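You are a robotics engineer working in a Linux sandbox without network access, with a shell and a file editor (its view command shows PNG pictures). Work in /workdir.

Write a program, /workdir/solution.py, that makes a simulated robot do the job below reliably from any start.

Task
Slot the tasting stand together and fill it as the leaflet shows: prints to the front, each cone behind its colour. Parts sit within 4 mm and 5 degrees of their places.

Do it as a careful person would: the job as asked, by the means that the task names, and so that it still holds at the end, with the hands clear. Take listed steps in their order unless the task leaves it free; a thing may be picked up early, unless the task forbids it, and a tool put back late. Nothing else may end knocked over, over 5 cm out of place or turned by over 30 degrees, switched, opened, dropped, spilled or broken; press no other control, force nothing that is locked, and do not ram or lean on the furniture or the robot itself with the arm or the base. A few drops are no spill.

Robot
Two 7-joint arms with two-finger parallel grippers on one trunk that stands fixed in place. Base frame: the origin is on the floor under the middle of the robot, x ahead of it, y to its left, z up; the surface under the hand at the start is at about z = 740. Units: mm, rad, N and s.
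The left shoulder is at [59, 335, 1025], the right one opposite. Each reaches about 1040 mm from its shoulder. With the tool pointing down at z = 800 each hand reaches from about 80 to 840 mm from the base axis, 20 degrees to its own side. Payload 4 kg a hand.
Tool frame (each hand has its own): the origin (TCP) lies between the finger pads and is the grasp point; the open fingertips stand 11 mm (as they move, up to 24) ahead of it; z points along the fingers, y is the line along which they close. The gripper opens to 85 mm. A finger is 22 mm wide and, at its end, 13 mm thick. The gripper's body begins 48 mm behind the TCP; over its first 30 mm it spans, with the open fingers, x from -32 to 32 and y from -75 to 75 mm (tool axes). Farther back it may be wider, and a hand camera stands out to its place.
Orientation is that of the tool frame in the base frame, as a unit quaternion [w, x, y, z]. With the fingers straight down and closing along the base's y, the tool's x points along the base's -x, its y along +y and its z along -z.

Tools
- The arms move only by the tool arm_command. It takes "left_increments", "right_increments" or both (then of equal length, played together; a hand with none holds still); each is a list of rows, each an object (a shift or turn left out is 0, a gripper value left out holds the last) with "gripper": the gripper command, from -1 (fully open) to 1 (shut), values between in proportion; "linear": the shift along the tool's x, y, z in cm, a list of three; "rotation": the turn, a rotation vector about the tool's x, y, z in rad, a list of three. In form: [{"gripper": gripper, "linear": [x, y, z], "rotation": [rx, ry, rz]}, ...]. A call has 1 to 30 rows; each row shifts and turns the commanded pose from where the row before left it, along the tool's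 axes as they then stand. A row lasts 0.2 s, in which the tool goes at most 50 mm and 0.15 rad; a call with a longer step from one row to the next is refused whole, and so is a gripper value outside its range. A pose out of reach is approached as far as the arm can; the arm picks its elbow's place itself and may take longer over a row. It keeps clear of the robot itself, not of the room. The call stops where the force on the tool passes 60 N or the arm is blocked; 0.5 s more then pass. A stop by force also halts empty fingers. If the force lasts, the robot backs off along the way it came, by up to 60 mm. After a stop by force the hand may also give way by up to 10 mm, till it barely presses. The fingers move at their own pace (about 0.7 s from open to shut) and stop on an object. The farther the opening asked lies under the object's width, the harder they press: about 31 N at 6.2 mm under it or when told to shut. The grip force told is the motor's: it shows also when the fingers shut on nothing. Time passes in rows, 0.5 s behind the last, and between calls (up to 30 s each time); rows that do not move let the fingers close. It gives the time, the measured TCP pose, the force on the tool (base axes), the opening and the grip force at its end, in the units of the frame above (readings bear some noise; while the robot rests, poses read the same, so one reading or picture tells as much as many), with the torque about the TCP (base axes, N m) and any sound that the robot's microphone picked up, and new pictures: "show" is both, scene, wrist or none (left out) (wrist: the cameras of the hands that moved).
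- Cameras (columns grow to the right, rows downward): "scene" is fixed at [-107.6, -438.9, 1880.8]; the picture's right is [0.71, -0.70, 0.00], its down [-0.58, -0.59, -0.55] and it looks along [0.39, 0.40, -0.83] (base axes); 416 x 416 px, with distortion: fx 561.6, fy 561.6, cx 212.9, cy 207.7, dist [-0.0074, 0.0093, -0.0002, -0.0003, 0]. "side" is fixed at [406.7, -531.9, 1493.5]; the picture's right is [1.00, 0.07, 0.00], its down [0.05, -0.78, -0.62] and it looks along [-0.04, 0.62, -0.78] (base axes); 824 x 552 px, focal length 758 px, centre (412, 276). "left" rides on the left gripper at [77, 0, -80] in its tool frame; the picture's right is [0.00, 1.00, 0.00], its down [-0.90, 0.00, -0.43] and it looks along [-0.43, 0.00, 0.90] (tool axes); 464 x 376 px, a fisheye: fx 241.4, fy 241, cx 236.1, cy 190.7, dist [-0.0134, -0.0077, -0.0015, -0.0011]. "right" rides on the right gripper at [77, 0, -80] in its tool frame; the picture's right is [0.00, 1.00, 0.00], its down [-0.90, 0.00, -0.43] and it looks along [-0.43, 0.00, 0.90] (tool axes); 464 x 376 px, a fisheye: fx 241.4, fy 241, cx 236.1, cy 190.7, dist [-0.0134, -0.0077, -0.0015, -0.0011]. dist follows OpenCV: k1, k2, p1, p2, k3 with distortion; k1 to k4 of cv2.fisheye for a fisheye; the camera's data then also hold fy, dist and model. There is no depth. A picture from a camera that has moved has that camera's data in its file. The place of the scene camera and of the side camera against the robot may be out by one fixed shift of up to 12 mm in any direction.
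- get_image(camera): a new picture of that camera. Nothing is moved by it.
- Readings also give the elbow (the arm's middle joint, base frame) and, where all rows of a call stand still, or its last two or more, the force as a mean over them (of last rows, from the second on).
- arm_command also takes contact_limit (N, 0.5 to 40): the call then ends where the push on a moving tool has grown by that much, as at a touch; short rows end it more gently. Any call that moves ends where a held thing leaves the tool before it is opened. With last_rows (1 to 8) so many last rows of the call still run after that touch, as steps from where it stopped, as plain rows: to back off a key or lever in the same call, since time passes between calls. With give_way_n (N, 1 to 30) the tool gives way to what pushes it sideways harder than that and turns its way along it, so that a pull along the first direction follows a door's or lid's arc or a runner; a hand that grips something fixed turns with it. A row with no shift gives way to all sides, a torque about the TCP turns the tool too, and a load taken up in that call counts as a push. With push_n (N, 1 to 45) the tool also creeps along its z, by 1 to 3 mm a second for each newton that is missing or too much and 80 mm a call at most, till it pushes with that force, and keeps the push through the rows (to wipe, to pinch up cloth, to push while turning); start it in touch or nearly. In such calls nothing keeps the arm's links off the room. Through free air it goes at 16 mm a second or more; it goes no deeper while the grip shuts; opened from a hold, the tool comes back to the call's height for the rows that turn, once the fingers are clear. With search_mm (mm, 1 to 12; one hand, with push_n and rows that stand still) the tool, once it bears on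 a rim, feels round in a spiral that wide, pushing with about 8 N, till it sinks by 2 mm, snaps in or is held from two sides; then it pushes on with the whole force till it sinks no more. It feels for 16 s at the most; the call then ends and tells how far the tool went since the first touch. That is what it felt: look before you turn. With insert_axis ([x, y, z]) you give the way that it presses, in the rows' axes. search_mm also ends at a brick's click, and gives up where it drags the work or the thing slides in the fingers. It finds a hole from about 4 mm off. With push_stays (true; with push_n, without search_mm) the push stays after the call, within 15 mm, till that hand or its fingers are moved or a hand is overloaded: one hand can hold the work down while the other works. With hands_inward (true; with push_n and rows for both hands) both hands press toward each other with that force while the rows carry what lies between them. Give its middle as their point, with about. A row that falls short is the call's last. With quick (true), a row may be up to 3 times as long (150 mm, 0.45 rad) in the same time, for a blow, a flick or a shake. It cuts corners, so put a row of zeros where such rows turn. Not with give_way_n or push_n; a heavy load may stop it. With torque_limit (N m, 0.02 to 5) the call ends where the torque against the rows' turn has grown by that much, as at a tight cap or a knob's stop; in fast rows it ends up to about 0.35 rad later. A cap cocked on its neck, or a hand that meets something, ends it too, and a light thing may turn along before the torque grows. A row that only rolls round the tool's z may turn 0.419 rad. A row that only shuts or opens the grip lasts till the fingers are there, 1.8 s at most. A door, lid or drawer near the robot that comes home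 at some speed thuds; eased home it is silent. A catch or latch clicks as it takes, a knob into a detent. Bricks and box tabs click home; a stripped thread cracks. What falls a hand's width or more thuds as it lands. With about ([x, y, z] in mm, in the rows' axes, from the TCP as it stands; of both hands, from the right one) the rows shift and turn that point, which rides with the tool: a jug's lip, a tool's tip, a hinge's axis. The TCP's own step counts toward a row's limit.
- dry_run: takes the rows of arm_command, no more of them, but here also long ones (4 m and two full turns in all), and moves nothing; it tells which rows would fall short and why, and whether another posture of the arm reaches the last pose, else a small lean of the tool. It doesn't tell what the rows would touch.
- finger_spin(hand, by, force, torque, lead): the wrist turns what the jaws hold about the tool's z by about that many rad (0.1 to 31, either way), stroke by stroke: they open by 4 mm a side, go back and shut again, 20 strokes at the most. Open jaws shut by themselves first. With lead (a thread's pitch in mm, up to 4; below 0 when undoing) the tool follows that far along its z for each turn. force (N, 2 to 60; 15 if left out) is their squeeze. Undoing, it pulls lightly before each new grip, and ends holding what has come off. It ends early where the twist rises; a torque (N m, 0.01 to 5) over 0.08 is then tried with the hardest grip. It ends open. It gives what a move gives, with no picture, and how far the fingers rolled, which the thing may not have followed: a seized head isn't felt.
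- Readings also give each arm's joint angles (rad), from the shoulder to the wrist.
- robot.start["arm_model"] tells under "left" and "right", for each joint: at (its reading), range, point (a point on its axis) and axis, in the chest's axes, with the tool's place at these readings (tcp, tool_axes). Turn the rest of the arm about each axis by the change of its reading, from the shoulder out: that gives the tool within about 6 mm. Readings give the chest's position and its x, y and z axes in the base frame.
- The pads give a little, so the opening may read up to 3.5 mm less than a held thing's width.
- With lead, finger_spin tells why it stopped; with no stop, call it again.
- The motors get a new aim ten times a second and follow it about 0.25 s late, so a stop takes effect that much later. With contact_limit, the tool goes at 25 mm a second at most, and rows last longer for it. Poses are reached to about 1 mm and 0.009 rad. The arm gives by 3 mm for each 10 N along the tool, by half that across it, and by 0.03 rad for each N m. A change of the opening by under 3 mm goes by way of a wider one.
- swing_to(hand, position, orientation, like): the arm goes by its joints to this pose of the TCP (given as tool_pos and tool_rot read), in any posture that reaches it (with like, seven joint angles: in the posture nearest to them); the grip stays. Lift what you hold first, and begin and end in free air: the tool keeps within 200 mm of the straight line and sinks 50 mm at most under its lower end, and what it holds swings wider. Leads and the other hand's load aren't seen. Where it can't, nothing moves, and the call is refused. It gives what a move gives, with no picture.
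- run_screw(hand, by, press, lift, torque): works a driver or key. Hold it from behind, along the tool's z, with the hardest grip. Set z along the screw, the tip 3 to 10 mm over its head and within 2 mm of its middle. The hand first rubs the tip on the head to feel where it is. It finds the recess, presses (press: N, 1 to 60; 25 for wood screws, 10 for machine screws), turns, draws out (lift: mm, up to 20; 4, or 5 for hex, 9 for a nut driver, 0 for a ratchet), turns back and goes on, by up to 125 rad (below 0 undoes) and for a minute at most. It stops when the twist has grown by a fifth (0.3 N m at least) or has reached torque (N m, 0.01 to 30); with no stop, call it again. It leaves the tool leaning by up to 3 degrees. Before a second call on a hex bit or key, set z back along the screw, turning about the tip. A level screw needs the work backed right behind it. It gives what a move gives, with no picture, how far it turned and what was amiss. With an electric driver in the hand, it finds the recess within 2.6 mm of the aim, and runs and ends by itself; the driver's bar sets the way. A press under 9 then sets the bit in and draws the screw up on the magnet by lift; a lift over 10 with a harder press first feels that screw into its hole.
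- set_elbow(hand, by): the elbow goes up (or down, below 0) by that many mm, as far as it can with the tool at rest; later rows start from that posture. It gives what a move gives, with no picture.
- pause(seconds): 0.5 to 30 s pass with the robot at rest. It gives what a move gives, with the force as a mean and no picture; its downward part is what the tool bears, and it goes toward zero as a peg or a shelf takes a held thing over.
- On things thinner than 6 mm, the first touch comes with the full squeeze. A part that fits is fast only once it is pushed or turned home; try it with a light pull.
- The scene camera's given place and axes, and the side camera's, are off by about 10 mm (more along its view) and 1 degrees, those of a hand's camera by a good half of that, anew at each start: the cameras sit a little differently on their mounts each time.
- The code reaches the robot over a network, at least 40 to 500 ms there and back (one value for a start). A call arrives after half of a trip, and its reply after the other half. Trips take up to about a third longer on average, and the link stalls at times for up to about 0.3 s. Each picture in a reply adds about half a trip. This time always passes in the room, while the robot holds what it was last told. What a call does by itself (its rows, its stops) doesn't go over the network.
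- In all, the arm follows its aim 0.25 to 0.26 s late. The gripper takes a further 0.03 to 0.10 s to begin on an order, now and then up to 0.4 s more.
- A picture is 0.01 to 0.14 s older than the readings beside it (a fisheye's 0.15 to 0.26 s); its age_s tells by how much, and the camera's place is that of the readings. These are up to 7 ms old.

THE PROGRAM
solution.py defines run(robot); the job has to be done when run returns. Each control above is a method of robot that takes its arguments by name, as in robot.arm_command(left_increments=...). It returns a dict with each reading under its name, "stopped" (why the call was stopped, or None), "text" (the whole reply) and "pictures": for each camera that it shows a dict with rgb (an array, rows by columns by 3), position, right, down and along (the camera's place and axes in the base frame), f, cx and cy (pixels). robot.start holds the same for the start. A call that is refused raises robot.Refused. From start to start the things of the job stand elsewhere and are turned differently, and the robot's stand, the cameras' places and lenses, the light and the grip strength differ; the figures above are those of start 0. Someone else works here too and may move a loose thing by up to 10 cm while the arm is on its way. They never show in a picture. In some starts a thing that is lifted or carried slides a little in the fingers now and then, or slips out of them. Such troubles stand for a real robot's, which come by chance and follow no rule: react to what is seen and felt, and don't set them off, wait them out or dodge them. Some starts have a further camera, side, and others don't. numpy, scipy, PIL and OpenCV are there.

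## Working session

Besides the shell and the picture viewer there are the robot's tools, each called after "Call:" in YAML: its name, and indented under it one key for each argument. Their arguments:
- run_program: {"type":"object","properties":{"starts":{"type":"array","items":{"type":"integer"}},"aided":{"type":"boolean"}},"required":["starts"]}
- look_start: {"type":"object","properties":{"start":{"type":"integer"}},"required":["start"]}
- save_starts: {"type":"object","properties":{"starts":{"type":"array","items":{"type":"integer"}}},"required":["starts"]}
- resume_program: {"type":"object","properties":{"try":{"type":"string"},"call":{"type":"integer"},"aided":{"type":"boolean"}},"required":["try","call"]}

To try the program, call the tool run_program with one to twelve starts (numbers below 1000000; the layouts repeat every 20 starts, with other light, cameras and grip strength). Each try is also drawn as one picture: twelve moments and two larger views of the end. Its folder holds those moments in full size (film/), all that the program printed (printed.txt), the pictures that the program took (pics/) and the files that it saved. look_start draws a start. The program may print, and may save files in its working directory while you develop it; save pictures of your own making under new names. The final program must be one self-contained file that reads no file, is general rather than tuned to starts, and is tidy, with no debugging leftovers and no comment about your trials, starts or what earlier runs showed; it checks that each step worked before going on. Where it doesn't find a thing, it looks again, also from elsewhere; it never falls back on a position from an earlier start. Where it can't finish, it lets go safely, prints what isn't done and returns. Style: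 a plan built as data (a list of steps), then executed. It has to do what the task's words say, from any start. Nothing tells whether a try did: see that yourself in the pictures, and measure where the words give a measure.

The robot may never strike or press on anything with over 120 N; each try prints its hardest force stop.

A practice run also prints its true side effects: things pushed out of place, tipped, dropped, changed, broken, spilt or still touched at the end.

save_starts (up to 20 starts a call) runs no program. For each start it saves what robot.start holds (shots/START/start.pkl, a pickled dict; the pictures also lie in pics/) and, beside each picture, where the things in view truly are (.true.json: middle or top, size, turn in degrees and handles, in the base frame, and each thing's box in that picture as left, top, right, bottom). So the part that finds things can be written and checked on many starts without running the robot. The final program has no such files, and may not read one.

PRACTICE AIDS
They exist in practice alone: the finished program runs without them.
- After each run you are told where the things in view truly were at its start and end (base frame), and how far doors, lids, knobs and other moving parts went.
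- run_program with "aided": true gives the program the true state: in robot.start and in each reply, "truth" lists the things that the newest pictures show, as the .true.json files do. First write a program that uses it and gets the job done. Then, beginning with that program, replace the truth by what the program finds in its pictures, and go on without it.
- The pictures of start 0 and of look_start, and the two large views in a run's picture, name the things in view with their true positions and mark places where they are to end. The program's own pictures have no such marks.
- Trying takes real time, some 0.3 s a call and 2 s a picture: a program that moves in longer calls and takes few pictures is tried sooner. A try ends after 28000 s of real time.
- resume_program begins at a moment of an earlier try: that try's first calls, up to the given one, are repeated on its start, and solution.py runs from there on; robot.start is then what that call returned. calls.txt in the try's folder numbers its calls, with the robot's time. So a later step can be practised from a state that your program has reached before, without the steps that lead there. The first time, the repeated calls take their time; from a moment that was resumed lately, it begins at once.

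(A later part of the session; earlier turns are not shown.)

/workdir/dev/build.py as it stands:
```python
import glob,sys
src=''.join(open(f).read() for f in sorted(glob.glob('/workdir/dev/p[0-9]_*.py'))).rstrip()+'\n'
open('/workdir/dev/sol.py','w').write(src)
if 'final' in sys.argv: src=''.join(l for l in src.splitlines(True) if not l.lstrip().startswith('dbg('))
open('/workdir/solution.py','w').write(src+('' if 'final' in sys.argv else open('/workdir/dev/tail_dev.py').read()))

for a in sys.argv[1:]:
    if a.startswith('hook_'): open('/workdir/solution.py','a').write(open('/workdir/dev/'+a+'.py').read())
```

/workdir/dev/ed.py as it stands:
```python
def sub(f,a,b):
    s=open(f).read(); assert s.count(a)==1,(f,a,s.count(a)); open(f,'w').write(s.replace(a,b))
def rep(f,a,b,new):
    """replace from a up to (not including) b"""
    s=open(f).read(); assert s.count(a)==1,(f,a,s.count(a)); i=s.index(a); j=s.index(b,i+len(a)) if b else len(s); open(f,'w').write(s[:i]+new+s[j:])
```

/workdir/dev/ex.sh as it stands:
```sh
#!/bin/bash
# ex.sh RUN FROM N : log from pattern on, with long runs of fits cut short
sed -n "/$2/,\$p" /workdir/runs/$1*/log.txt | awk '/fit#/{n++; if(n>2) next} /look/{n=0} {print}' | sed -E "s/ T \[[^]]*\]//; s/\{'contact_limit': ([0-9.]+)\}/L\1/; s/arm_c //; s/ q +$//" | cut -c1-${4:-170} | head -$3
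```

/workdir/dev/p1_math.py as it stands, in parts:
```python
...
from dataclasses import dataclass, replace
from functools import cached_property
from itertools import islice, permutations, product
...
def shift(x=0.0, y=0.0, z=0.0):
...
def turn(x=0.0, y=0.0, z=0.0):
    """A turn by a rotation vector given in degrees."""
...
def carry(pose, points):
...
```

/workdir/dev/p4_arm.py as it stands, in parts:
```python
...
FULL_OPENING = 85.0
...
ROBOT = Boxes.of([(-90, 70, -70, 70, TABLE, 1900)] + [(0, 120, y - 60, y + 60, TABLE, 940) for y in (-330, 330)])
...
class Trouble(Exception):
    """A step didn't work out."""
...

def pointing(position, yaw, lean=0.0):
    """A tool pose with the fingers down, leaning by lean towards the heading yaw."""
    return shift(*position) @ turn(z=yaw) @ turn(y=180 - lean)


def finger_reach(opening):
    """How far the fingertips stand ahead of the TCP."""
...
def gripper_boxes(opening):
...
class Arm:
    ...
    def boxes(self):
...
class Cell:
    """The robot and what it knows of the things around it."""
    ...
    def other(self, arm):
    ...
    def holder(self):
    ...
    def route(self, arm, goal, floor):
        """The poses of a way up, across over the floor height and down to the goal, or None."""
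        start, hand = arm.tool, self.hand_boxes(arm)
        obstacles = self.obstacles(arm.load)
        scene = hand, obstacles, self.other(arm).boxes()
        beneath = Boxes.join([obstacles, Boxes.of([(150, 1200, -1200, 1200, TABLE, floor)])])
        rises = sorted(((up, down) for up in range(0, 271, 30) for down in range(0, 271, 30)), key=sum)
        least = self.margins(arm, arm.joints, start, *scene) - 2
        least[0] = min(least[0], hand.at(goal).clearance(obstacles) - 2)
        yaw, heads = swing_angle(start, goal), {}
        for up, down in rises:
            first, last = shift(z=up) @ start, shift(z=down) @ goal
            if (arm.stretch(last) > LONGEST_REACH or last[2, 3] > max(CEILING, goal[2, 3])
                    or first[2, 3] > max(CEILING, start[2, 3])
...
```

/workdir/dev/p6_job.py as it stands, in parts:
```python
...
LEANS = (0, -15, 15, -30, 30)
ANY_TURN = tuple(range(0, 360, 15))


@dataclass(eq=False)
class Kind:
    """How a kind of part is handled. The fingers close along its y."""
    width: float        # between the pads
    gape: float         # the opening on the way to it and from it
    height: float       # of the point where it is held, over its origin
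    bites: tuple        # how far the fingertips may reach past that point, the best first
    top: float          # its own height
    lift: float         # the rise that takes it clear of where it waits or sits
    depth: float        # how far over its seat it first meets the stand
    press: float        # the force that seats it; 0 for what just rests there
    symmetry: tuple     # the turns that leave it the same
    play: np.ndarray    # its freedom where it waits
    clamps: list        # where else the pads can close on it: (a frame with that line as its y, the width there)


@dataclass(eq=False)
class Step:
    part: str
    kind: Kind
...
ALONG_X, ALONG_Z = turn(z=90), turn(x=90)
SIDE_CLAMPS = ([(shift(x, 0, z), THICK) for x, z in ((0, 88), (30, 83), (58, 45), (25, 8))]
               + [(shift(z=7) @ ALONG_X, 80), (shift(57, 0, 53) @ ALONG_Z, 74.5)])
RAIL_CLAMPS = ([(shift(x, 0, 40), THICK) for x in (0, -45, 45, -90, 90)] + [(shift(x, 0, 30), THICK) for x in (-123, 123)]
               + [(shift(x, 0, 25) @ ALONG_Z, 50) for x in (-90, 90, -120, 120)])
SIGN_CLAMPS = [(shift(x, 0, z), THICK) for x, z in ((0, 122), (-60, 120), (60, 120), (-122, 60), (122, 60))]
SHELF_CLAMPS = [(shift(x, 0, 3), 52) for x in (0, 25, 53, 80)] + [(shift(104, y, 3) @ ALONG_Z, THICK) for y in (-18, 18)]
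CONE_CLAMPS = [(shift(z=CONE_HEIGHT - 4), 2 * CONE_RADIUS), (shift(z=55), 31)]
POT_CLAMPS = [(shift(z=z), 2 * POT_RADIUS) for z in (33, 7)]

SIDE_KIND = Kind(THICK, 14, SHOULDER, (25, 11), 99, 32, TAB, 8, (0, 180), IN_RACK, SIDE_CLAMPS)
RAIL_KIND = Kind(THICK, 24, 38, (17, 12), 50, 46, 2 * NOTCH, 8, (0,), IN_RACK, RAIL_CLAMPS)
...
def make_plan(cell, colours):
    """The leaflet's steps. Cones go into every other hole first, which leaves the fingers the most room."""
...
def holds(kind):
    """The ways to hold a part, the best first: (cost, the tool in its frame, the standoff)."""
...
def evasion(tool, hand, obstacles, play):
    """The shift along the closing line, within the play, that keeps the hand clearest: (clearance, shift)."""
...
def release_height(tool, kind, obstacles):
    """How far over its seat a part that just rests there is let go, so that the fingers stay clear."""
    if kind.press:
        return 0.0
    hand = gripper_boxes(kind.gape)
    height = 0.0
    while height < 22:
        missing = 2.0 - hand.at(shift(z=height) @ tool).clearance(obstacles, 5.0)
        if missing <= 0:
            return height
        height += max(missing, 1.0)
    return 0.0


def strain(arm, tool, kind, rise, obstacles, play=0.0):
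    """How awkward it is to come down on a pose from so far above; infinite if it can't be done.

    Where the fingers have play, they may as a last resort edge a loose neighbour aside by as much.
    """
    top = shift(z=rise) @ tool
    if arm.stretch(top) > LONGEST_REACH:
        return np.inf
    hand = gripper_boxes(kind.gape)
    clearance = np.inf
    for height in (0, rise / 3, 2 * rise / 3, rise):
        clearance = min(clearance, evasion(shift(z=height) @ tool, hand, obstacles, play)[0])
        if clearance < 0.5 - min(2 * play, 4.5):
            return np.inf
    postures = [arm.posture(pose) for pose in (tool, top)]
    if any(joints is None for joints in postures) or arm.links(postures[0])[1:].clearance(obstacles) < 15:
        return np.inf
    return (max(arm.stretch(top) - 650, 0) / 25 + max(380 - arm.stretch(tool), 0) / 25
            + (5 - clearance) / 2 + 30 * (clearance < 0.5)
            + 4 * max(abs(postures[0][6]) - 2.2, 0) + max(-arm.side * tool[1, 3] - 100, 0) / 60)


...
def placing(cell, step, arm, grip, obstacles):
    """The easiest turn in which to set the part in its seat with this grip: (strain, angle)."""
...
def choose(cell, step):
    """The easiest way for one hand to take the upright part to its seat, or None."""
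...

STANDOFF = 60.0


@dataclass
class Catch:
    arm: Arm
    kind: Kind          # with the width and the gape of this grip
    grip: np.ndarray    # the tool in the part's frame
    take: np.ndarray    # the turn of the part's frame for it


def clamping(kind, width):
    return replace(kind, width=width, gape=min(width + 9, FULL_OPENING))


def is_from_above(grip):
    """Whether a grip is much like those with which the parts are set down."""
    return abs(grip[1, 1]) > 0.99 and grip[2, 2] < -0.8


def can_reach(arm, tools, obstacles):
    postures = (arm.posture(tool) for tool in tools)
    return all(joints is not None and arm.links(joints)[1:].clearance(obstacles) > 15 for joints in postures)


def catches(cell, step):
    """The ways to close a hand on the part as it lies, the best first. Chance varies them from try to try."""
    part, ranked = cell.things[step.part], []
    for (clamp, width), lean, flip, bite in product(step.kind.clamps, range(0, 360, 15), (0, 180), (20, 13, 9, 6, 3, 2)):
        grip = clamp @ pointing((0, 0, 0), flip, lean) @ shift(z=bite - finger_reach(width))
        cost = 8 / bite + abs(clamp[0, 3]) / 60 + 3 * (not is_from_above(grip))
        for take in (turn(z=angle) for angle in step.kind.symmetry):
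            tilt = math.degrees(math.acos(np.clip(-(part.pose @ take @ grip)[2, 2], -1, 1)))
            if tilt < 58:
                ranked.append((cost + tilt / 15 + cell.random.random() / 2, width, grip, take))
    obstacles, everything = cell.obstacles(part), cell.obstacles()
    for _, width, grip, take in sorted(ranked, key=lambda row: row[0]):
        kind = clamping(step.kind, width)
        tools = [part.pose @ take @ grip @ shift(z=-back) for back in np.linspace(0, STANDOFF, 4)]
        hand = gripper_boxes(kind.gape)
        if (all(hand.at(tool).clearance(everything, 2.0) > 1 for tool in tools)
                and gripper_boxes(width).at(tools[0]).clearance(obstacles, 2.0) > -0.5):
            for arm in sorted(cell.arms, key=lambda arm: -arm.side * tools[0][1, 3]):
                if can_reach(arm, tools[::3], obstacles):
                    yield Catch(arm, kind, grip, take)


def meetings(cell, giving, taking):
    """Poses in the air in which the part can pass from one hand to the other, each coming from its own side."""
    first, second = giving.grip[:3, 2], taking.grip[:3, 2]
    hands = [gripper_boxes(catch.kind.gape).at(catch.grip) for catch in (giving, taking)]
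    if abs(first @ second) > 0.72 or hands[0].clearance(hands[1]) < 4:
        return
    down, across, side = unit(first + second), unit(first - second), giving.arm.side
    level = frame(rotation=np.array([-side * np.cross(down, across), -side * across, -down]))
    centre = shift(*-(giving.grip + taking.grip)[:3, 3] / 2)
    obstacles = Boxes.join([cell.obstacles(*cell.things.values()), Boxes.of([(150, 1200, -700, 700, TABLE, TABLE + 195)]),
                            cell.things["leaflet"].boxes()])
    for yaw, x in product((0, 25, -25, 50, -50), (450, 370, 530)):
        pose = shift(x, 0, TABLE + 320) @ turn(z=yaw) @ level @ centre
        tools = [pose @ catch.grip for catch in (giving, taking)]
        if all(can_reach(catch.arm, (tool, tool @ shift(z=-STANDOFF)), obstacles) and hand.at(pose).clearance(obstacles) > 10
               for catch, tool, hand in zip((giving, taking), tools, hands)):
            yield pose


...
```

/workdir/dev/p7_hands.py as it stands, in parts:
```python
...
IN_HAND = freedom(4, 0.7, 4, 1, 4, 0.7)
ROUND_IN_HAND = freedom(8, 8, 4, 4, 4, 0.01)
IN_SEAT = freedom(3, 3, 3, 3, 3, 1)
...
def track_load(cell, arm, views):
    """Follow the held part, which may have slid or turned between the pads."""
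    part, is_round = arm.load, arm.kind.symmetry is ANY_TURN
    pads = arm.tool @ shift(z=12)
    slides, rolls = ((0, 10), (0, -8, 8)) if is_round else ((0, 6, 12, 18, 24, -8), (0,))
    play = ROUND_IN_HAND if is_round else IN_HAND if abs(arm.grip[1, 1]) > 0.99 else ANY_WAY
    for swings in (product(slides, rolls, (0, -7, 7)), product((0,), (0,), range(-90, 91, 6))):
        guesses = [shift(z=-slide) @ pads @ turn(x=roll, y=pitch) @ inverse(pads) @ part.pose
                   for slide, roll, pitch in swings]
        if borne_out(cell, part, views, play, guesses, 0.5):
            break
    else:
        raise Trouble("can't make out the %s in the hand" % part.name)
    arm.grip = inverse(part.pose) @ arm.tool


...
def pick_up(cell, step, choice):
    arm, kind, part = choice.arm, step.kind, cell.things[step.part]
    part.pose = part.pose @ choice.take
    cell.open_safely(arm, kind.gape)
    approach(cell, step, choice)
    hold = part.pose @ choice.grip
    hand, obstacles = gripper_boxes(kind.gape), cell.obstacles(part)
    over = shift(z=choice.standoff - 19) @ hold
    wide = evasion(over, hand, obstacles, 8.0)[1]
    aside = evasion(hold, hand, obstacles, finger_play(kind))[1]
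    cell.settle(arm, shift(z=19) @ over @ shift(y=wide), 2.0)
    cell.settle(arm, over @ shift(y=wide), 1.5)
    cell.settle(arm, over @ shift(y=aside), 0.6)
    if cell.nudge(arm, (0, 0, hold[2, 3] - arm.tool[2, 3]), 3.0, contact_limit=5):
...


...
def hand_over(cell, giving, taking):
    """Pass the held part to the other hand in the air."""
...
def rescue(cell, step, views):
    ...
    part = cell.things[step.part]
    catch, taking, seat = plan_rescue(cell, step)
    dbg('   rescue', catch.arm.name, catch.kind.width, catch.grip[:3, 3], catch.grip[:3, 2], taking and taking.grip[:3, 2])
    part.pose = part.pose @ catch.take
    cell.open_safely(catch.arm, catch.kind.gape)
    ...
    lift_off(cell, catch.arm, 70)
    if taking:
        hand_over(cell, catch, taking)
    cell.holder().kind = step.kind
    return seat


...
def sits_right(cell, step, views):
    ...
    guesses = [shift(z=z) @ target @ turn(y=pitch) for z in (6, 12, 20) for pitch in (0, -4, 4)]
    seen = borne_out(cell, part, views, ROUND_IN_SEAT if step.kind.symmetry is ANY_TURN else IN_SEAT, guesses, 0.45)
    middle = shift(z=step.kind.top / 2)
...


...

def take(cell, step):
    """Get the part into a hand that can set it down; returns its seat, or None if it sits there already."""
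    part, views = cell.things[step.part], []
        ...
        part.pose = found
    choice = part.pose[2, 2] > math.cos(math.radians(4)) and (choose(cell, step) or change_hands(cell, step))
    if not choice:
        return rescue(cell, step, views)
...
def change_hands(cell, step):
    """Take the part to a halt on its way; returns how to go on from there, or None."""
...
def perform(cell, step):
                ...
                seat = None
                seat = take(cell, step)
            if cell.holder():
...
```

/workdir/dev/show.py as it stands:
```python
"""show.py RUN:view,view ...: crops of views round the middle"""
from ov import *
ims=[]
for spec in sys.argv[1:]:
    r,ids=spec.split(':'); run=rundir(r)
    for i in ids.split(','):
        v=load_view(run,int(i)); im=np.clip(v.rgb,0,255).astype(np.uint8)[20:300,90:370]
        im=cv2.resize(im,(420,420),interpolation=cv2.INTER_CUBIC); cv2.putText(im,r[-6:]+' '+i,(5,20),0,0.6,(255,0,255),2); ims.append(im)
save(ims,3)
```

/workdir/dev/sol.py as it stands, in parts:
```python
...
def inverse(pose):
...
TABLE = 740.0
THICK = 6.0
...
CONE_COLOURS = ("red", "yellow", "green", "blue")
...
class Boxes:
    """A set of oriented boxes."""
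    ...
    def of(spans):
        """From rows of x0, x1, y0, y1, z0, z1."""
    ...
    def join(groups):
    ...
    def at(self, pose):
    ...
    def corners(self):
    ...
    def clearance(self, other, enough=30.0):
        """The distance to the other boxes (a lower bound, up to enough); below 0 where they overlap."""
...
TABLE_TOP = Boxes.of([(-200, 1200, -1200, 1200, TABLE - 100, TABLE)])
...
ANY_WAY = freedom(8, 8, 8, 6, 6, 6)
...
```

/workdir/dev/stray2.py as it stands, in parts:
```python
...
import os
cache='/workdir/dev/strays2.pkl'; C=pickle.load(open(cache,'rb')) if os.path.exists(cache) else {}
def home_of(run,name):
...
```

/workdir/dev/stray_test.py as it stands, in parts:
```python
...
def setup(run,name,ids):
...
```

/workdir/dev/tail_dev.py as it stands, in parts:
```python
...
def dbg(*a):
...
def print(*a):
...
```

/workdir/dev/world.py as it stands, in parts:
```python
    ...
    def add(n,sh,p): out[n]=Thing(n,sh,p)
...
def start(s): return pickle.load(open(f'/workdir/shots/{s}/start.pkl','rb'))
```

```bash
cd /workdir; dev/ex.sh 019_start1 "#453 " 50 170 | grep -v "^look" | grep -v "plinth"
```

```text
  fit#453 label rail [61, 62, 63, 64] [302.1 418.9 738.9|91.2 t86.8] d [ 3.3 -7.4 -5.   2.   0.1 -1.4] 0.37/126 0.20/123 0.44/125 0.47/81
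  fit#454 label rail [61, 62, 63, 64] [302.0 423.2 738.2|-88.9 t89.0] d [-7.6  7.9 -5.   2.2 -0.  -1.2] 0.25/206 0.15/207 0.30/205 0.27/147
FOUND label rail [321.4  298.81 735.8 ] [-1.    0.01 -0.05]
TROUBLE Trouble('no hand can take the label rail to its place')
#202 857s l 12  [288.7, 638.7, 1090.7] F [0.1, 0.3, -0.3] w 85.2 0.0 q [-0.7, 0.2, 0.3, 1.5, -0.1, 1.4, 0.1] 
#203 859s swing l 0  [288.8, 638.8, 1090.7] F [0.5, 0.0, 0.0] w 85.2 0.0 q [-0.9, 0.2, 0.1, 1.5, -0.0, 1.4, 0.1] 
#204 865s l 29  [344.9, 293.3, 1044.6] F [-0.3, 0.7, 0.1] w 85.2 0.1 q [-0.5, 0.1, -0.5, 1.8, -0.0, 1.4, 2.6] 
#205 866s l 2  [344.9, 293.4, 1044.7] F [-0.7, -0.8, -0.1] w 85.2 0.1
#206 874s l 30  [250.8, 298.5, 1024.3] F [-0.2, -0.2, 0.0] w 85.2 0.0 q [-1.0, -0.3, -0.7, 2.1, -0.3, 1.4, -0.8] 
#207 880s l 17  [211.5, 300.3, 1015.2] F [-0.2, -0.7, -0.2] w 85.2 0.1 q [-0.0, -0.7, -0.0, 2.4, -0.1, 1.1, -2.8] left hand out of reach, approached as far as the arm can
#208 882s l 2  [211.6, 300.2, 1015.2] F [0.6, -0.2, 0.0] w 85.2 0.0
#209 888s l 30  [297.1, 207.7, 982.9] F [0.8, -1.2, -0.2] w 85.2 0.1 q [1.1, 0.2, 0.5, 1.9, 0.1, 1.3, 0.6] 
#210 891s l 7  [311.5, 192.5, 977.4] F [-0.2, 1.2, -0.2] w 85.2 0.0
#211 892s l 2  [311.5, 192.6, 977.5] F [-0.2, 0.7, 0.0] w 85.2 0.0
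#212 899s l 30  [312.5, 404.6, 974.2] F [0.5, -0.2, -0.4] w 85.2 0.2 q [0.6, 0.1, 1.4, 2.2, -0.4, 1.2, -0.9] 
#213 900s l 2  [312.4, 404.6, 974.1] F [0.3, -0.5, 0.4] w 85.2 0.1
STRAY label rail [65, 66, 67, 68] [350.36 298.6  770.  ]
   hunt [0.46 0.46 0.45 0.44 0.43 0.43 0.43 0.43 0.42 0.42]
  fit#456 label rail [65, 66, 67, 68] [350.9 298.6 739.0|-90.0 t86.7] d [-0.1  1.7 -0.7 -6.3  0.4  1.2] 0.60/110 0.56/117 0.52/108 0.54/112
  fit#457 label rail [65, 66, 67, 68] [521.2 -31.1 800.5|-85.2 t2.1] d [-2.2  2.   1.5  0.3  2.1 -1.1] 0.12/144 0.36/44 0.14/21 0.18/74
FOUND label rail [321.98 298.63 740.7 ] [-1.   -0.    0.06]
TROUBLE Trouble('no hand can take the label rail to its place')
#214 933s l 12  [289.8, 639.5, 1094.3] F [0.1, 0.2, 0.6] w 85.2 0.0 q [-0.1, 0.3, 1.2, 1.5, -0.2, 1.5, 0.4] 
#215 937s swing l 0  [289.4, 639.9, 1094.8] F [-0.1, 1.2, -0.8] w 85.2 0.1 q [-0.9, 0.2, 0.1, 1.5, -0.0, 1.5, 0.1] 
#216 944s l 29  [346.8, 293.6, 1043.9] F [-0.1, -0.1, -0.5] w 85.2 0.0 q [-0.5, 0.1, -0.5, 1.8, -0.0, 1.4, 2.5] 
#217 945s l 2  [346.7, 293.7, 1043.9] F [0.3, -0.3, 0.0] w 85.2 0.1
#218 952s l 30  [251.5, 298.5, 1024.2] F [-0.3, -1.3, -0.1] w 85.2 0.1 q [-1.0, -0.3, -0.6, 2.1, -0.3, 1.4, -0.8] 
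#219 959s l 17  [211.6, 299.4, 1015.2] F [0.7, -0.9, 0.5] w 85.2 0.1 q [-0.0, -0.7, -0.0, 2.4, -0.1, 1.1, -2.8] left hand out of reach, approached as far as the arm can: 
#220 960s l 2  [211.7, 299.3, 1015.2] F [-0.3, 0.2, 0.9] w 85.2 0.1
#221 967s l 30  [298.0, 209.3, 981.3] F [-0.1, -0.5, -0.6] w 85.2 0.1 q [1.0, 0.2, 0.4, 1.9, 0.1, 1.3, 0.6] 
#222 969s l 7  [312.4, 194.1, 975.4] F [-0.8, 0.2, 0.2] w 85.2 0.0
#223 970s l 2  [312.4, 194.1, 975.4] F [0.7, -0.1, 0.6] w 85.2 0.1
#224 977s l 30  [314.1, 405.0, 975.1] F [-0.4, -0.6, -0.2] w 85.2 0.1 q [0.6, 0.1, 1.4, 2.2, -0.4, 1.2, -0.9] 
#225 978s l 2  [314.1, 405.0, 975.1] F [0.7, -0.5, 0.1] w 85.2 0.0
STRAY label rail [69, 70, 71, 72] [350.93 298.64 770.  ]
   hunt [0.51 0.44 0.41 0.41 0.41 0.41 0.4  0.4  0.4  0.4 ]
  fit#505 label rail [69, 70, 71, 72] [350.8 298.8 737.6|-89.9 t84.8] d [-0.2 -1.5  0.1 -1.9  0.  -0.3] 0.58/111 0.56/117 0.52/109 0.54/113
  fit#506 label rail [69, 70, 71, 72] [520.8 -32.0 800.0|-85.8 t2.1] d [-1.5  1.5  1.   0.6  2.  -1.8] 0.11/143 0.36/45 0.14/21 0.18/84
FOUND label rail [507.92 146.54 838.09] [-0.04  0.44  0.89]
   rescue right 6.0 [ 2.13  0.   43.7 ] [-0.5   0.   -0.87] None
#226 1010s r 2  [289.8, -642.2, 1090.2] F [0.3, -0.5, 0.0] w 15.5 0.1
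#227 1017s r 30  [507.3, 148.9, 912.9] F [0.9, -1.2, 0.5] w 15.5 0.1 q [0.6, 1.0, -0.8, 0.8, 0.6, 1.5, 0.6] 
```

```bash
cd /workdir; dev/ex.sh 019_start1 "^#453 " 44 170 | grep -v "^look" | grep -v "plinth"; echo; grep -B22 "doesn't sit right" runs/019_start1/log.txt | grep -v -E "^look|fit#" | sed -E "s/ T \[[^]]*\]//" | cut -c1-150
```

```text
#453 1698s l 2  [533.0, 127.1, 1001.1] F [0.4, -0.1, -0.1] w 85.7 0.0
  fit#836 yellow cone [132, 133] [566.6 -3.2 849.4|-159.0 t1.5] d [-0.   1.2  0.6  1.2  0.1 -0. ] 0.47/66 0.88/52
   off [-1.09  3.26  0.45  2.55  1.04 -0.5 ]
#454 1701s r 3 L6 [567.6, -2.4, 952.4] F [0.2, -0.1, -0.2] w 44.9 33.4
#455 1703s r 3 L6 [567.6, -2.4, 952.5] F [-0.3, -0.1, 0.0] w 44.9 33.3
#456 1704s r 3 L6 [567.6, -3.4, 953.8] F [0.1, 0.5, -0.9] w 44.9 33.1
#457 1705s r 3 L6 [568.5, -3.3, 951.8] F [0.4, 0.0, -0.4] w 44.9 33.0
#458 1707s r 3 L6 [567.4, -2.7, 951.9] F [0.2, 0.4, -1.0] w 44.9 33.0
#459 1708s r 2  [567.3, -2.7, 951.8] F [0.6, 0.4, -1.2] w 44.9 33.6
#460 1709s l 2  [533.0, 127.1, 1001.1] F [0.0, 0.0, -0.3] w 85.7 0.0
  fit#856 yellow cone [134, 135] [565.6 -2.5 848.0|-158.7 t0.5] d [ 0.3  0.5  0.4  0.4 -0.3  0. ] 0.82/66 0.76/54
   off [ 0.54  0.09 -0.44  0.15 -0.45  0.27]
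#461 1713s r 3 L6 [567.3, -2.5, 952.7] F [0.2, 0.3, -0.1] w 44.9 33.1
#462 1714s r 3 L6 [566.3, -2.7, 952.0] F [0.5, 0.9, 0.3] w 44.9 33.8
#463 1716s r 3 L6 [567.3, -2.6, 952.0] F [1.2, 0.0, -1.1] w 44.9 33.4
#464 1717s r 3 L6 [566.7, -2.9, 952.6] F [0.3, -0.7, -0.4] w 44.9 32.6
#465 1718s r 3 L6 [566.7, -3.0, 952.4] F [0.2, 0.6, -0.8] w 44.9 33.7
   early 0.0
#466 1722s r 10 L6 [568.0, -2.3, 898.0] F [-0.3, -0.2, 0.2] w 44.9 33.5 q [0.3, 0.9, -0.4, 1.1, 0.2, 1.2, -0.3] stopped in row 9 (right hand): touch
TROUBLE Blocked('the right hand met something')
#467 1724s r 9  [565.6, -1.6, 976.6] F [0.3, -1.1, -0.7] w 44.9 33.6 q [0.4, 0.8, -0.4, 0.9, 0.2, 1.4, -0.3] 
#468 1726s l 3  [531.1, 126.4, 1003.0] F [-1.2, 0.6, -1.0] w 85.7 0.1
#469 1727s r 2  [565.6, -1.6, 976.6] F [0.3, -0.6, 0.1] w 44.9 34.0
#470 1728s l 2  [531.1, 126.4, 1003.0] F [1.0, 0.0, 0.2] w 85.7 0.0
  fit#876 yellow cone [136, 137] [564.3 -0.2 872.6|-159.1 t0.6] d [ 0.4 -0.9 -0.  -0.7 -0.2  0. ] 0.76/66 0.87/63
   off [ 1.   -2.79 24.09 -0.62  0.02 -0.16]
#471 1731s r 6 L6 [567.0, -3.4, 951.2] F [0.2, -0.4, -1.0] w 44.9 33.6
#472 1732s r 2  [567.0, -3.4, 951.4] F [1.1, -0.5, 0.2] w 44.9 34.1
#473 1733s l 2  [531.1, 126.4, 1003.0] F [0.2, 0.0, -0.4] w 85.7 0.1
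  fit#878 yellow cone [138, 139] [566.6 -3.8 848.0|-159.1 t0.5] d [-0.5  0.9  0.5  0.7  0.1  0. ] 0.80/66 0.81/54
   off [-0.06  1.42 -0.52  0.52  0.08 -0.12]
#474 1735s r 3 L6 [567.0, -3.8, 952.4] F [-0.8, 0.3, 0.3] w 44.9 33.2
#475 1736s r 3 L6 [567.0, -2.5, 950.9] F [0.2, -0.2, -0.1] w 44.9 33.3

#243 1063s arm_c r 3 {'contact_limit': 6} [520.1, -41.0, 885.6] F [-0.3, 0.2, -1.5] w 5.8 35.0 q  
#244 1070s arm_c r 30 {'contact_limit': 8} [519.9, -38.7, 841.1] F [-0.2, 1.2, 1.4] w 5.8 34.6 q [-0.3, 1.0, -1.0, 1.6, 0.5, 0.7, 1.0] 
#245 1071s arm_c r 4 {'contact_limit': 8} [520.0, -38.9, 839.8] F [0.3, 1.5, 2.9] w 5.8 34.5 q  
   short -2.1 [-2.44  0.3 ]
#246 1073s arm_c r 4  [520.0, -39.2, 838.2] F [0.3, 0.5, 0.9] w 24.1 0.2 q  
#247 1076s arm_c r 11 {'contact_limit': 10} [519.5, -38.4, 881.6] F [-0.4, -0.1, 0.4] w 24.1 0.1 q [-0.3, 0.9, -1.1, 1.6, 0.4, 0.8, 1.0] 
#248 1077s arm_c r 2  [519.4, -38.4, 881.4] F [0.5, -0.4, 0.1] w 24.1 0.1 q  
#249 1078s arm_c l 2  [391.4, -68.3, 994.7] F [0.5, 0.5, 0.0] w 85.2 0.0 q  
   SEATED label rail True [-0.01  0.11 12.18 -0.85  1.75  0.29]
TROUBLE Trouble("the label rail doesn't sit right")
```

```bash
cd /workdir; sed -n '/^#475 /,/STEP blue/p' runs/019_start1/log.txt | grep -E "touch|TROUBLE|choice|SEATED|early|   off" | sed -E "s/ T \[[^]]*\]//" | cut -c1-190; grep -E "^END (red|green|yellow|blue|sign|cone|plinth)" runs/019_start1/log.txt; grep -c "met something" runs/01[4-6]*/log.txt | grep -v ":0"; cd dev; python3 show.py 019_start1:137,139,138
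```

```text
   early 0.0
#479 1744s arm_c r 10 {'contact_limit': 6} [567.5, -2.8, 897.7] F [0.3, 0.1, 0.7] w 44.9 34.0 q [0.3, 0.9, -0.4, 1.1, 0.2, 1.2, -0.3] stopped in row 9 (right hand): touch
TROUBLE Blocked('the right hand met something')
#486 1767s arm_c r 30 {'contact_limit': 5} [391.5, -262.9, 859.4] F [0.4, -0.6, 0.4] w 44.9 33.9 q [0.2, 0.3, 0.0, 2.2, 0.0, 0.5, -2.2] stopped in row 23 (right hand): touch
   choice right 8.7 [ 0.  0. -1.] 38.0
   off [ 0.68 -1.04 21.34 -0.32  0.59  0.02]
   off [ 0.35  1.05  0.14  0.36  0.14 -0.03]
   early 17.1683289545177
   SEATED yellow cone True [ 0.25 -0.34  0.01 -0.66  0.19  0.  ]
END plinth [550.9 -29.9 740.0|-84.0 t0.0]
END sign board [619.4 -22.9 799.6|-84.2 t0.1]
END cone shelf [570.0 -28.0 839.5|-84.1 t0.7]
END red cone [561.1 51.4 776.5|-84.0 t0.7]
END yellow cone [566.8 -1.8 777.0|-84.0 t0.3]
END green cone [572.7 -54.4 776.3|-84.0 t1.3]
END blue cone [577.8 -107.8 775.7|-84.0 t0.9]
runs/015_start36/log.txt:2
runs/016_start300011/log.txt:8
runs/016_start37/log.txt:1
runs/016_start482/log.txt:1
runs/016_start6667/log.txt:1
```

View /workdir/v.png

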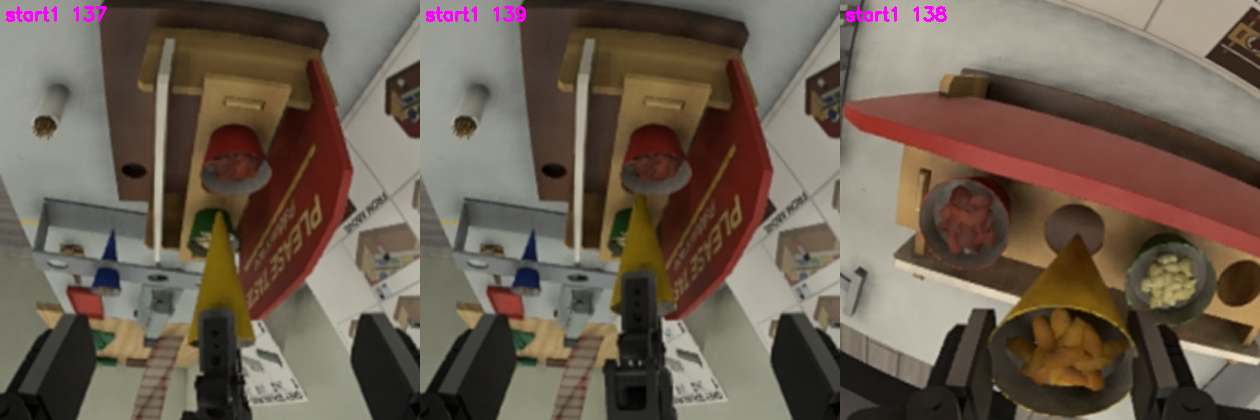

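```bash
cd /workdir/dev; export OMP_NUM_THREADS=1; cat > /tmp/e3.py <<'EOF'
import sys; sys.path.insert(0,'/workdir/dev')
from ed import *
f='/workdir/dev/p6_job.py'
rep(f,'SIDE_CLAMPS = (','CONE_CLAMPS =','''SIDE_CLAMPS = ([(shift(x, 0, z), THICK) for x, z in ((0, 88), (30, 83), (58, 45), (25, 8))]
               + [(shift(z=z) @ ALONG_X, width) for z, width in ((7, 80), (95, 24), (99, 24), (103, 24))]
               + [(shift(57, 0, 53) @ ALONG_Z, 74.5)])
RAIL_CLAMPS = ([(shift(x, 0, 30 if abs(x) > 100 else 40), THICK) for x in (0, -45, 45, -90, 90, -123, 123)]
               + [(shift(x, 0, 25) @ ALONG_Z, 50) for x in (0, -50, 50, -90, 90, -124, 124)])
SIGN_CLAMPS = [(shift(x, 0, z), THICK) for x, z in ((0, 122), (-60, 120), (60, 120), (-122, 60), (122, 60),
                                                    (0, 10), (-70, 10), (70, 10))]
SHELF_CLAMPS = ([(shift(x, 0, 3), 52) for x in (0, 25, 53, 80, 120)]
                + [(shift(104, y, 3) @ ALONG_Z, THICK) for y in (-18, 18)])
''')
rep(f,'''    if kind.press:
        return 0.0
    hand = gripper_boxes(kind.gape)''','def strain','''    hand, height = gripper_boxes(kind.gape), 0.0
    while not kind.press and height < LONGEST_DROP:
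        missing = 2.0 - hand.at(shift(z=height) @ tool).clearance(obstacles, 5.0)
        if missing <= 0:
            break
        height += max(missing, 1.0)
    return min(height, LONGEST_DROP)


''')
sub(f,'''ANY_TURN = tuple(range(0, 360, 15))
''','''ANY_TURN = tuple(range(0, 360, 15))
LONGEST_DROP = 26.0
''')
rep(f,'STANDOFF = 60.0','def can_reach','''STANDOFF = 60.0
STEEPEST = 68.0
ROLLS = (0, -12, 12, -24, 24)


@dataclass(eq=False)
class Catch:
    arm: Arm
    kind: Kind          # with the width and the gape of this grip
    grip: np.ndarray    # the tool in the part's frame
    take: np.ndarray    # the turn of the part's frame for it


def is_from_above(grip):
    return grip[2, 2] < -0.8


def clamp_grips(kind, bites, rolls=(0,)):
    """The ways for the pads to close on a part: (cost, the kind with that width, the tool in its frame).

    Only on a wide hold can the hand be rolled against the part.
    """
    for clamp, width in kind.clamps:
        held = replace(kind, width=width, gape=min(width + 9, FULL_OPENING))
        for lean, flip, bite, roll in product(range(0, 360, 15), (0, 180), bites, rolls if width > 45 else (0,)):
            depth = bite + width / 2 * abs(math.sin(math.radians(roll)))
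            grip = clamp @ pointing((0, 0, 0), flip, lean) @ turn(x=roll) @ shift(z=depth - finger_reach(width))
            yield 8 / bite + abs(clamp[0, 3]) / 60 + abs(roll) / 6 + 3 * (not is_from_above(grip)), held, grip


def can_come_in(kind, tool, obstacles):
    hand = gripper_boxes(kind.gape)
    return all(hand.at(tool @ shift(z=-back)).clearance(obstacles, 2.0) > 1 for back in np.linspace(0, STANDOFF, 4))


def can_grip(kind, grip, shape):
    """Whether the open hand is clear of the part, and the pads then have enough of it between them."""
    pads = gripper_boxes(kind.width - 14).at(grip)
    return can_come_in(kind, grip, shape.boxes) and pads.clearance(shape.boxes) < -4.5


''')
rep(f,'''    part, ranked = cell.things[step.part], []''','def meetings','''    part, ranked = cell.things[step.part], []
    for cost, kind, grip in clamp_grips(step.kind, (20, 13, 9, 6, 3, 2), (0,) if step.kind.is_round else ROLLS):
        for take in (turn(z=angle) for angle in step.kind.symmetry):
            tilt = math.degrees(math.acos(np.clip(-(part.pose @ take @ grip)[2, 2], -1, 1)))
            if tilt < STEEPEST:
                ranked.append((cost + (tilt / 28) ** 2 + cell.random.random() / 2, kind, grip, take))
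    obstacles = cell.obstacles(part)
    for _, kind, grip, take in sorted(ranked, key=lambda row: row[0]):
        tool = part.pose @ take @ grip
        if (can_come_in(kind, tool, obstacles) and gripper_boxes(kind.width).at(tool).clearance(obstacles, 2.0) > -0.5
                and can_grip(kind, grip, part.shape)):
            for arm in sorted(cell.arms, key=lambda arm: -arm.side * tool[1, 3]):
                if can_reach(arm, (tool, tool @ shift(z=-STANDOFF)), obstacles):
                    yield Catch(arm, kind, grip, take)


''')
rep(f,'''    obstacles = Boxes.join([cell.obstacles(*cell.things.values()), Boxes.of([(150''',None,'''    obstacles = Boxes.join([ROBOT, airspace_floor(TABLE + 195), cell.things["leaflet"].boxes()])
    for yaw, x in product((0, 25, -25, 50, -50), (450, 370, 530)):
        pose = shift(x, 0, TABLE + 320) @ turn(z=yaw) @ level @ centre
        if all(hand.at(pose).clearance(obstacles) > 10
               and can_reach(catch.arm, (pose @ catch.grip @ shift(z=-back) for back in (0, STANDOFF)), obstacles)
               for catch, hand in zip((giving, taking), hands)):
            yield pose


def plan_rescue(cell, step):
    """The catches that get the part from where it lies into a hand that can set it down, and its seat."""
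    part = cell.things[step.part]
    obstacles = cell.obstacles(part)
    sides = [turn(z=angle) for angle in (0, 180) if angle in step.kind.symmetry]
    grips = [(kind, side @ grip) for _, kind, grip in sorted(clamp_grips(step.kind, (13, 9)), key=lambda row: row[0])
             if can_grip(kind, grip, part.shape) for side in sides]
    grips = [(step.kind, grip) for _, grip, _ in holds(step.kind)] + grips
    takers = {arm: [Catch(arm, kind, grip, turn()) for kind, grip in grips] for arm in cell.arms}

    @cache
    def seat_for(catch):
        if is_from_above(catch.grip):
            setting, put = placing(cell, replace(step, kind=catch.kind), catch.arm, catch.grip, obstacles)
            if setting < np.inf:
                return step.seat @ turn(z=put)
        return None

    def chains(chain, passes):
        last = chain[-1]
        if seat_for(last) is not None:
            yield chain
        elif passes:
            for taking in takers[cell.other(last.arm)]:
                if (passes > 1 or is_from_above(taking.grip)) and any(True for _ in meetings(cell, last, taking)):
                    yield from chains(chain + [taking], passes - 1)

    firsts = list(islice(catches(cell, step), 40))
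    for passes, tried in ((1, firsts), (2, firsts[:6])):
        for chain in (chain for catch in tried for chain in chains([catch], passes)):
            return chain, seat_for(chain[-1])
    raise Trouble("no hand can take the %s to its place" % step.part)
''')
sub(f,'''    clamps: list        # where else the pads can close on it: (a frame with that line as its y, the width there)
''','''    clamps: list        # where else the pads can close on it: (a frame with that line as its y, the width there)

    @property
    def is_round(self):
        return self.symmetry is ANY_TURN
''')
sub('/workdir/dev/p1_math.py','import cached_property','import cache, cached_property')
f='/workdir/dev/p4_arm.py'
sub(f,'Boxes.of([(150, 1200, -1200, 1200, TABLE, floor)])','airspace_floor(floor)')
sub(f,'''def pointing(''','''def airspace_floor(height):
    """All the room over the table up to a height."""
    return Boxes.of([(150, 1200, -1200, 1200, TABLE, height)])


def pointing(''')
f='/workdir/dev/p7_hands.py'
rep(f,'''    part, is_round = arm.load''','''        guesses = [shift(z=-slide) @ pads''','''    part, pads = arm.load, arm.tool @ shift(z=12)
    slides, rolls, play = (0, 6, 12, 18, 24, -8), (0,), IN_HAND
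    if arm.kind.is_round:
        slides, rolls, play = (0, 10), (0, -8, 8), ROUND_IN_HAND
    elif np.abs(arm.grip[:3, 1]).max() < 0.99:
        slides, rolls, play = (0, 10), ROLLS, ANY_WAY
    elif abs(arm.grip[1, 1]) < 0.99:
        play = ANY_WAY
    for swings in (product(slides, rolls, (0, -7, 7)), product((0,), (0,), range(-90, 91, 6))):
''')
sub(f,'ROUND_IN_SEAT if step.kind.symmetry is ANY_TURN else IN_SEAT','ROUND_IN_SEAT if step.kind.is_round else IN_SEAT')
sub(f,'''    wide = evasion(over, hand, obstacles, 8.0)[1]
''','''    room, wide = evasion(over, hand, obstacles, 8.0)
    if room < 0:
        raise Trouble("the hand has no room beside the " + part.name)
''')
sub(f,'''    catch, taking, seat = plan_rescue(cell, step)
    dbg('   rescue', catch.arm.name, catch.kind.width, catch.grip[:3, 3], catch.grip[:3, 2], taking and taking.grip[:3, 2])
''','''    chain, seat = plan_rescue(cell, step)
    dbg('   rescue', chain[0].arm.name, [(c.kind.width, carry(c.grip, (0, 0, finger_reach(c.kind.width))).round(), c.grip[:3, 2]) for c in chain])
    catch = chain[0]
''')
sub(f,'''    if taking:
        hand_over(cell, catch, taking)
    cell.holder().kind = step.kind
''','''    for giving, taking in zip(chain, chain[1:]):
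        hand_over(cell, giving, taking)
''')
sub(f,'''def take(cell, step):
    """Get the part into a hand that can set it down; returns its seat, or None if it sits there already."""''','''def take(cell, step, usual):
    """Get the part into a hand that can set it down; returns its seat, or None if it sits there already.

    An upright part is taken by one of its usual holds, if that is allowed and there is room.
    """''')
sub(f,'''    choice = part.pose[2, 2] > math.cos(math.radians(4)) and (choose(cell, step) or change_hands(cell, step))
''','''    upright = part.pose[2, 2] > math.cos(math.radians(5))
    choice = usual and upright and (choose(cell, step) or change_hands(cell, step))
''')
sub(f,'seat = take(cell, step)','seat = take(cell, step, usual=len(troubles) % 4 != 3)')
EOF
python3 /tmp/e3.py; python3 build.py; cat > rescue2.py <<'EOF'
from stray2 import *
from world import start
def plan_of(cell): return {s.part:s for s in make_plan(cell,CONE_COLOURS)}
done=set()
for (run,name,ids),pose in C.items():
    if pose is None or (run,name) in done or not any(a.split(':')[0] in run+'/' and a.split(':')[1] in name for a in sys.argv[1:]): continue
    done.add((run,name))
    c0,part,vs=setup(run,name,ids)
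    cell=Cell(types.SimpleNamespace(start=start(int(run.split('start')[1])%20))); cell.things=c0.things
    part.pose=pose; t=time.time(); step=plan_of(cell)[name]
    try:
        chain,seat=plan_rescue(cell,step); c=chain[0]; tool=part.pose@c.take@c.grip
        r=(c.arm.name,'tilt %.0f'%math.degrees(math.acos(-tool[2,2])),*['%g %s %s'%(c.kind.width,carry(c.grip,(0,0,finger_reach(c.kind.width))).round(),c.grip[:3,2].round(1)) for c in chain])
    except Trouble as e: r=('NONE',len(list(catches(cell,step))))
    print(run[-11:],name,part.pose[:3,2],*r,'%.0fs'%(time.time()-t),flush=True)
EOF
python3 rescue2.py 019:side 019:rail 018:side 018:rail | sed -E 's/  +/ /g; s/\[ /[/g; s/\.( |\])/\1/g'
```

```text
/019_start1 label rail [-0.04 0.45 0.89] left tilt 4 6 [-10 0 23] [-0.5 0 -0.9] 6 [-87 0 27] [0.3 0 -1 ] 6s
/019_start4 label rail [-0.95 -0.04 0.32] NONE 0 10s
/018_start0 label rail [-0 -0 1] left tilt 0 6 [-90 0 27] [-0 0 -1] 4s
/018_start2 label rail [-0 0.01 1 ] left tilt 1 6 [90 0 20] [-0 0 -1] 4s
/018_start3 label rail [0.97 0.22 -0.03] left tilt 2 50 [0 20 25] [0 1 -0] 6 [-42 0 27] [0.3 0 -1 ] 4s
/019_start3 front side board [-0.82 -0.11 0.56] left tilt 26 24 [-0 -4 95] [-0 -0.5 -0.9] 3s
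/019_start4 rear side board [-0 0 1] left tilt 15 24 [0 2 94] [0 0.3 -1 ] 3s
/019_start5 front side board [-0.82 -0.11 0.56] right tilt 26 24 [-0 -4 95] [-0 -0.5 -0.9] 4s
/019_start7 rear side board [0.05 -0 1 ] left tilt 12 24 [0 2 94] [0 0.3 -1 ] 4s
/019_start2 front side board [0.37 0.9 0.22] left tilt 14 74.5 [57 -9 53] [0 -1 0] 6 [0 0 65] [0 0 -1] 3s
/019_start1 front side board [-0 0 1] left tilt 15 6 [-3 0 75] [-0.3 0 -1 ] 3s
/018_start1 front side board [0.39 -0.89 0.24] left tilt 15 74.5 [57 6 53] [-0 1 -0] 6 [0 0 65] [0 0 -1] 4s
018_start16 front side board [-0.16 0.99 -0.03] left tilt 9 74.5 [52 19 53] [-0.3 1 -0 ] 6 [0 0 65] [0 0 -1] 4s
018_start18 front side board [0.28 -0.7 0.66] left tilt 25 24 [0 4 95] [0 0.5 -0.9] 3s
```

```bash
cd /workdir/dev; export OMP_NUM_THREADS=1; cat > why2.py <<'EOF'
from stray2 import *
from world import start
for (run,name,ids),pose in C.items():
    if pose is None or not (sys.argv[1] in run and sys.argv[2] in name): continue
    c0,part,vs=setup(run,name,ids)
    cell=Cell(types.SimpleNamespace(start=start(int(run.split('start')[1])%20))); cell.things=c0.things
    part.pose=pose; step={s.part:s for s in make_plan(cell,CONE_COLOURS)}[name]
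    print(part.boxes().corners[...,2].min(), {k:(inverse(part.pose)@t.pose)[:3,3] for k,t in cell.things.items() if k in('cone shelf','rack')})
    rows=[]
    for cost,kind,grip in clamp_grips(step.kind,(6,3,2),ROLLS):
        tool=part.pose@grip
        if tool[2,2]>-0.8 or not can_grip(kind,grip,part.shape): continue
        o={k:t.boxes() for k,t in cell.things.items() if t is not part}; o['table']=TABLE_TOP
        c={k:gripper_boxes(kind.gape).at(tool).clearance(b,5) for k,b in o.items()}; d={k:gripper_boxes(kind.width).at(tool).clearance(b,5) for k,b in o.items()}
        k=min(c,key=c.get); j=min(d,key=d.get)
        rows.append((min(c[k]-1,d[j]+.5),k,round(c[k],1),j,round(d[j],1),kind.width,carry(grip,(0,0,finger_reach(kind.width))),grip[:3,2]))
    for r in sorted(rows,key=lambda r:-r[0])[:8]: print(*r[1:])
    break
EOF
python3 why2.py 019_start4 rail
```

```text
738.243367974555 {'rack': array([-30.62,  29.63, -92.42]), 'cone shelf': array([-41.46, -15.01,  84.9 ])}
table -0.3 table -1.7 50 [124.    -7.04  23.5 ] [ 0.   -0.98 -0.21]
table -0.3 table -1.7 50 [124.    -7.04  23.5 ] [-0.   -0.98 -0.21]
table -1.0 table -2.4 50 [-124.     -7.04   23.5 ] [ 0.   -0.98 -0.21]
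table -1.0 table -2.4 50 [-124.     -7.04   23.5 ] [-0.   -0.98 -0.21]
table -1.3 table -2.7 50 [124.    -8.02  23.3 ] [ 0.   -0.98 -0.21]
table -1.3 table -2.7 50 [124.    -8.02  23.3 ] [-0.   -0.98 -0.21]
table -2.0 table -3.4 50 [-124.     -8.02   23.3 ] [ 0.   -0.98 -0.21]
table -2.0 table -3.4 50 [-124.     -8.02   23.3 ] [-0.   -0.98 -0.21]
```

```bash
cd /workdir/dev; export OMP_NUM_THREADS=1; cat > /tmp/e4.py <<'EOF'
import sys; sys.path.insert(0,'/workdir/dev')
from ed import *
f='/workdir/dev/p6_job.py'
sub(f,'''    """The ways to close a hand on the part as it lies, the best first. Chance varies them from try to try."""''',
'''    """The ways to close a hand on the part as it lies, the best first. Chance varies them from try to try.

    Last come those in which the fingertips may touch what the part lies on.
    """''')
sub(f,'''    obstacles = cell.obstacles(part)
    for _, kind, grip, take in sorted(ranked, key=lambda row: row[0]):
        tool = part.pose @ take @ grip
''','''    surroundings = [cell.obstacles(part).at(shift(z=-slack)) for slack in (0.0, 2.5)]
    for obstacles, (_, kind, grip, take) in product(surroundings, sorted(ranked, key=lambda row: row[0])):
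        tool = part.pose @ take @ grip
''')
EOF
python3 /tmp/e4.py; python3 build.py; python3 rescue2.py 019_start4:rail 01:cone 01:pot | sed -E 's/  +/ /g; s/\[ /[/g; s/\.( |\])/\1/g'
```

```text
/019_start4 label rail [-0.95 -0.04 0.32] left tilt 6 50 [124 -8 23] [0 -1 -0.2] 6 [0 0 21] [0 0 -1] 7s
/019_start1 cone shelf [0.02 -0.01 1 ] left tilt 1 52 [0 0 -10] [0 0 -1] 4s
/019_start1 yellow cone [0 -0.04 1 ] right tilt 2 46 [-0 0 76] [-0 0 -1] 2s
/019_start1 blue cone [0.11 0.08 0.99] right tilt 8 46 [0 0 76] [0 0 -1] 2s
/019_start1 toothpick pot [-0.04 0.01 1 ] right tilt 17 28 [-3 0 20] [-0.3 0 -1 ] 3s
/018_start0 green cone [0.22 0.96 0.19] left tilt 49 46 [-6 0 85] [-0.5 0 -0.9] 2s
/018_start0 toothpick pot [-0.06 -0.03 1 ] NONE 4384 58s
/018_start1 cone shelf [0.01 -0 1 ] left tilt 1 52 [0 0 -10] [0 0 -1] 3s
/018_start1 blue cone [0.01 -0.01 1 ] right tilt 1 46 [0 0 76] [0 0 -1] 2s
018_start18 cone shelf [0.02 -0.01 1 ] right tilt 1 52 [0 0 -6] [0 0 -1] 4s
018_start18 blue cone [0.1 0.98 0.2 ] NONE 1492 25s
018_start18 toothpick pot [-0.19 -0.98 0.01] left tilt 3 28 [-9 0 7] [-1 0 0] 28 [0 0 24] [0 0 -1] 2s
/018_start2 cone shelf [-0.07 0.11 0.99] right tilt 8 52 [0 0 -10] [0 0 -1] 3s
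/018_start2 yellow cone [0.12 0.98 0.18] right tilt 50 46 [-6 0 85] [-0.5 0 -0.9] 2s
/018_start3 cone shelf [-0 0.09 1 ] left tilt 5 52 [0 0 -10] [0 0 -1] 3s
/018_start3 green cone [0.84 -0.51 0.2 ] right tilt 19 31 [3 0 55] [1 0 0] 46 [-7 0 75] [-0.3 0 -1 ] 5s
```

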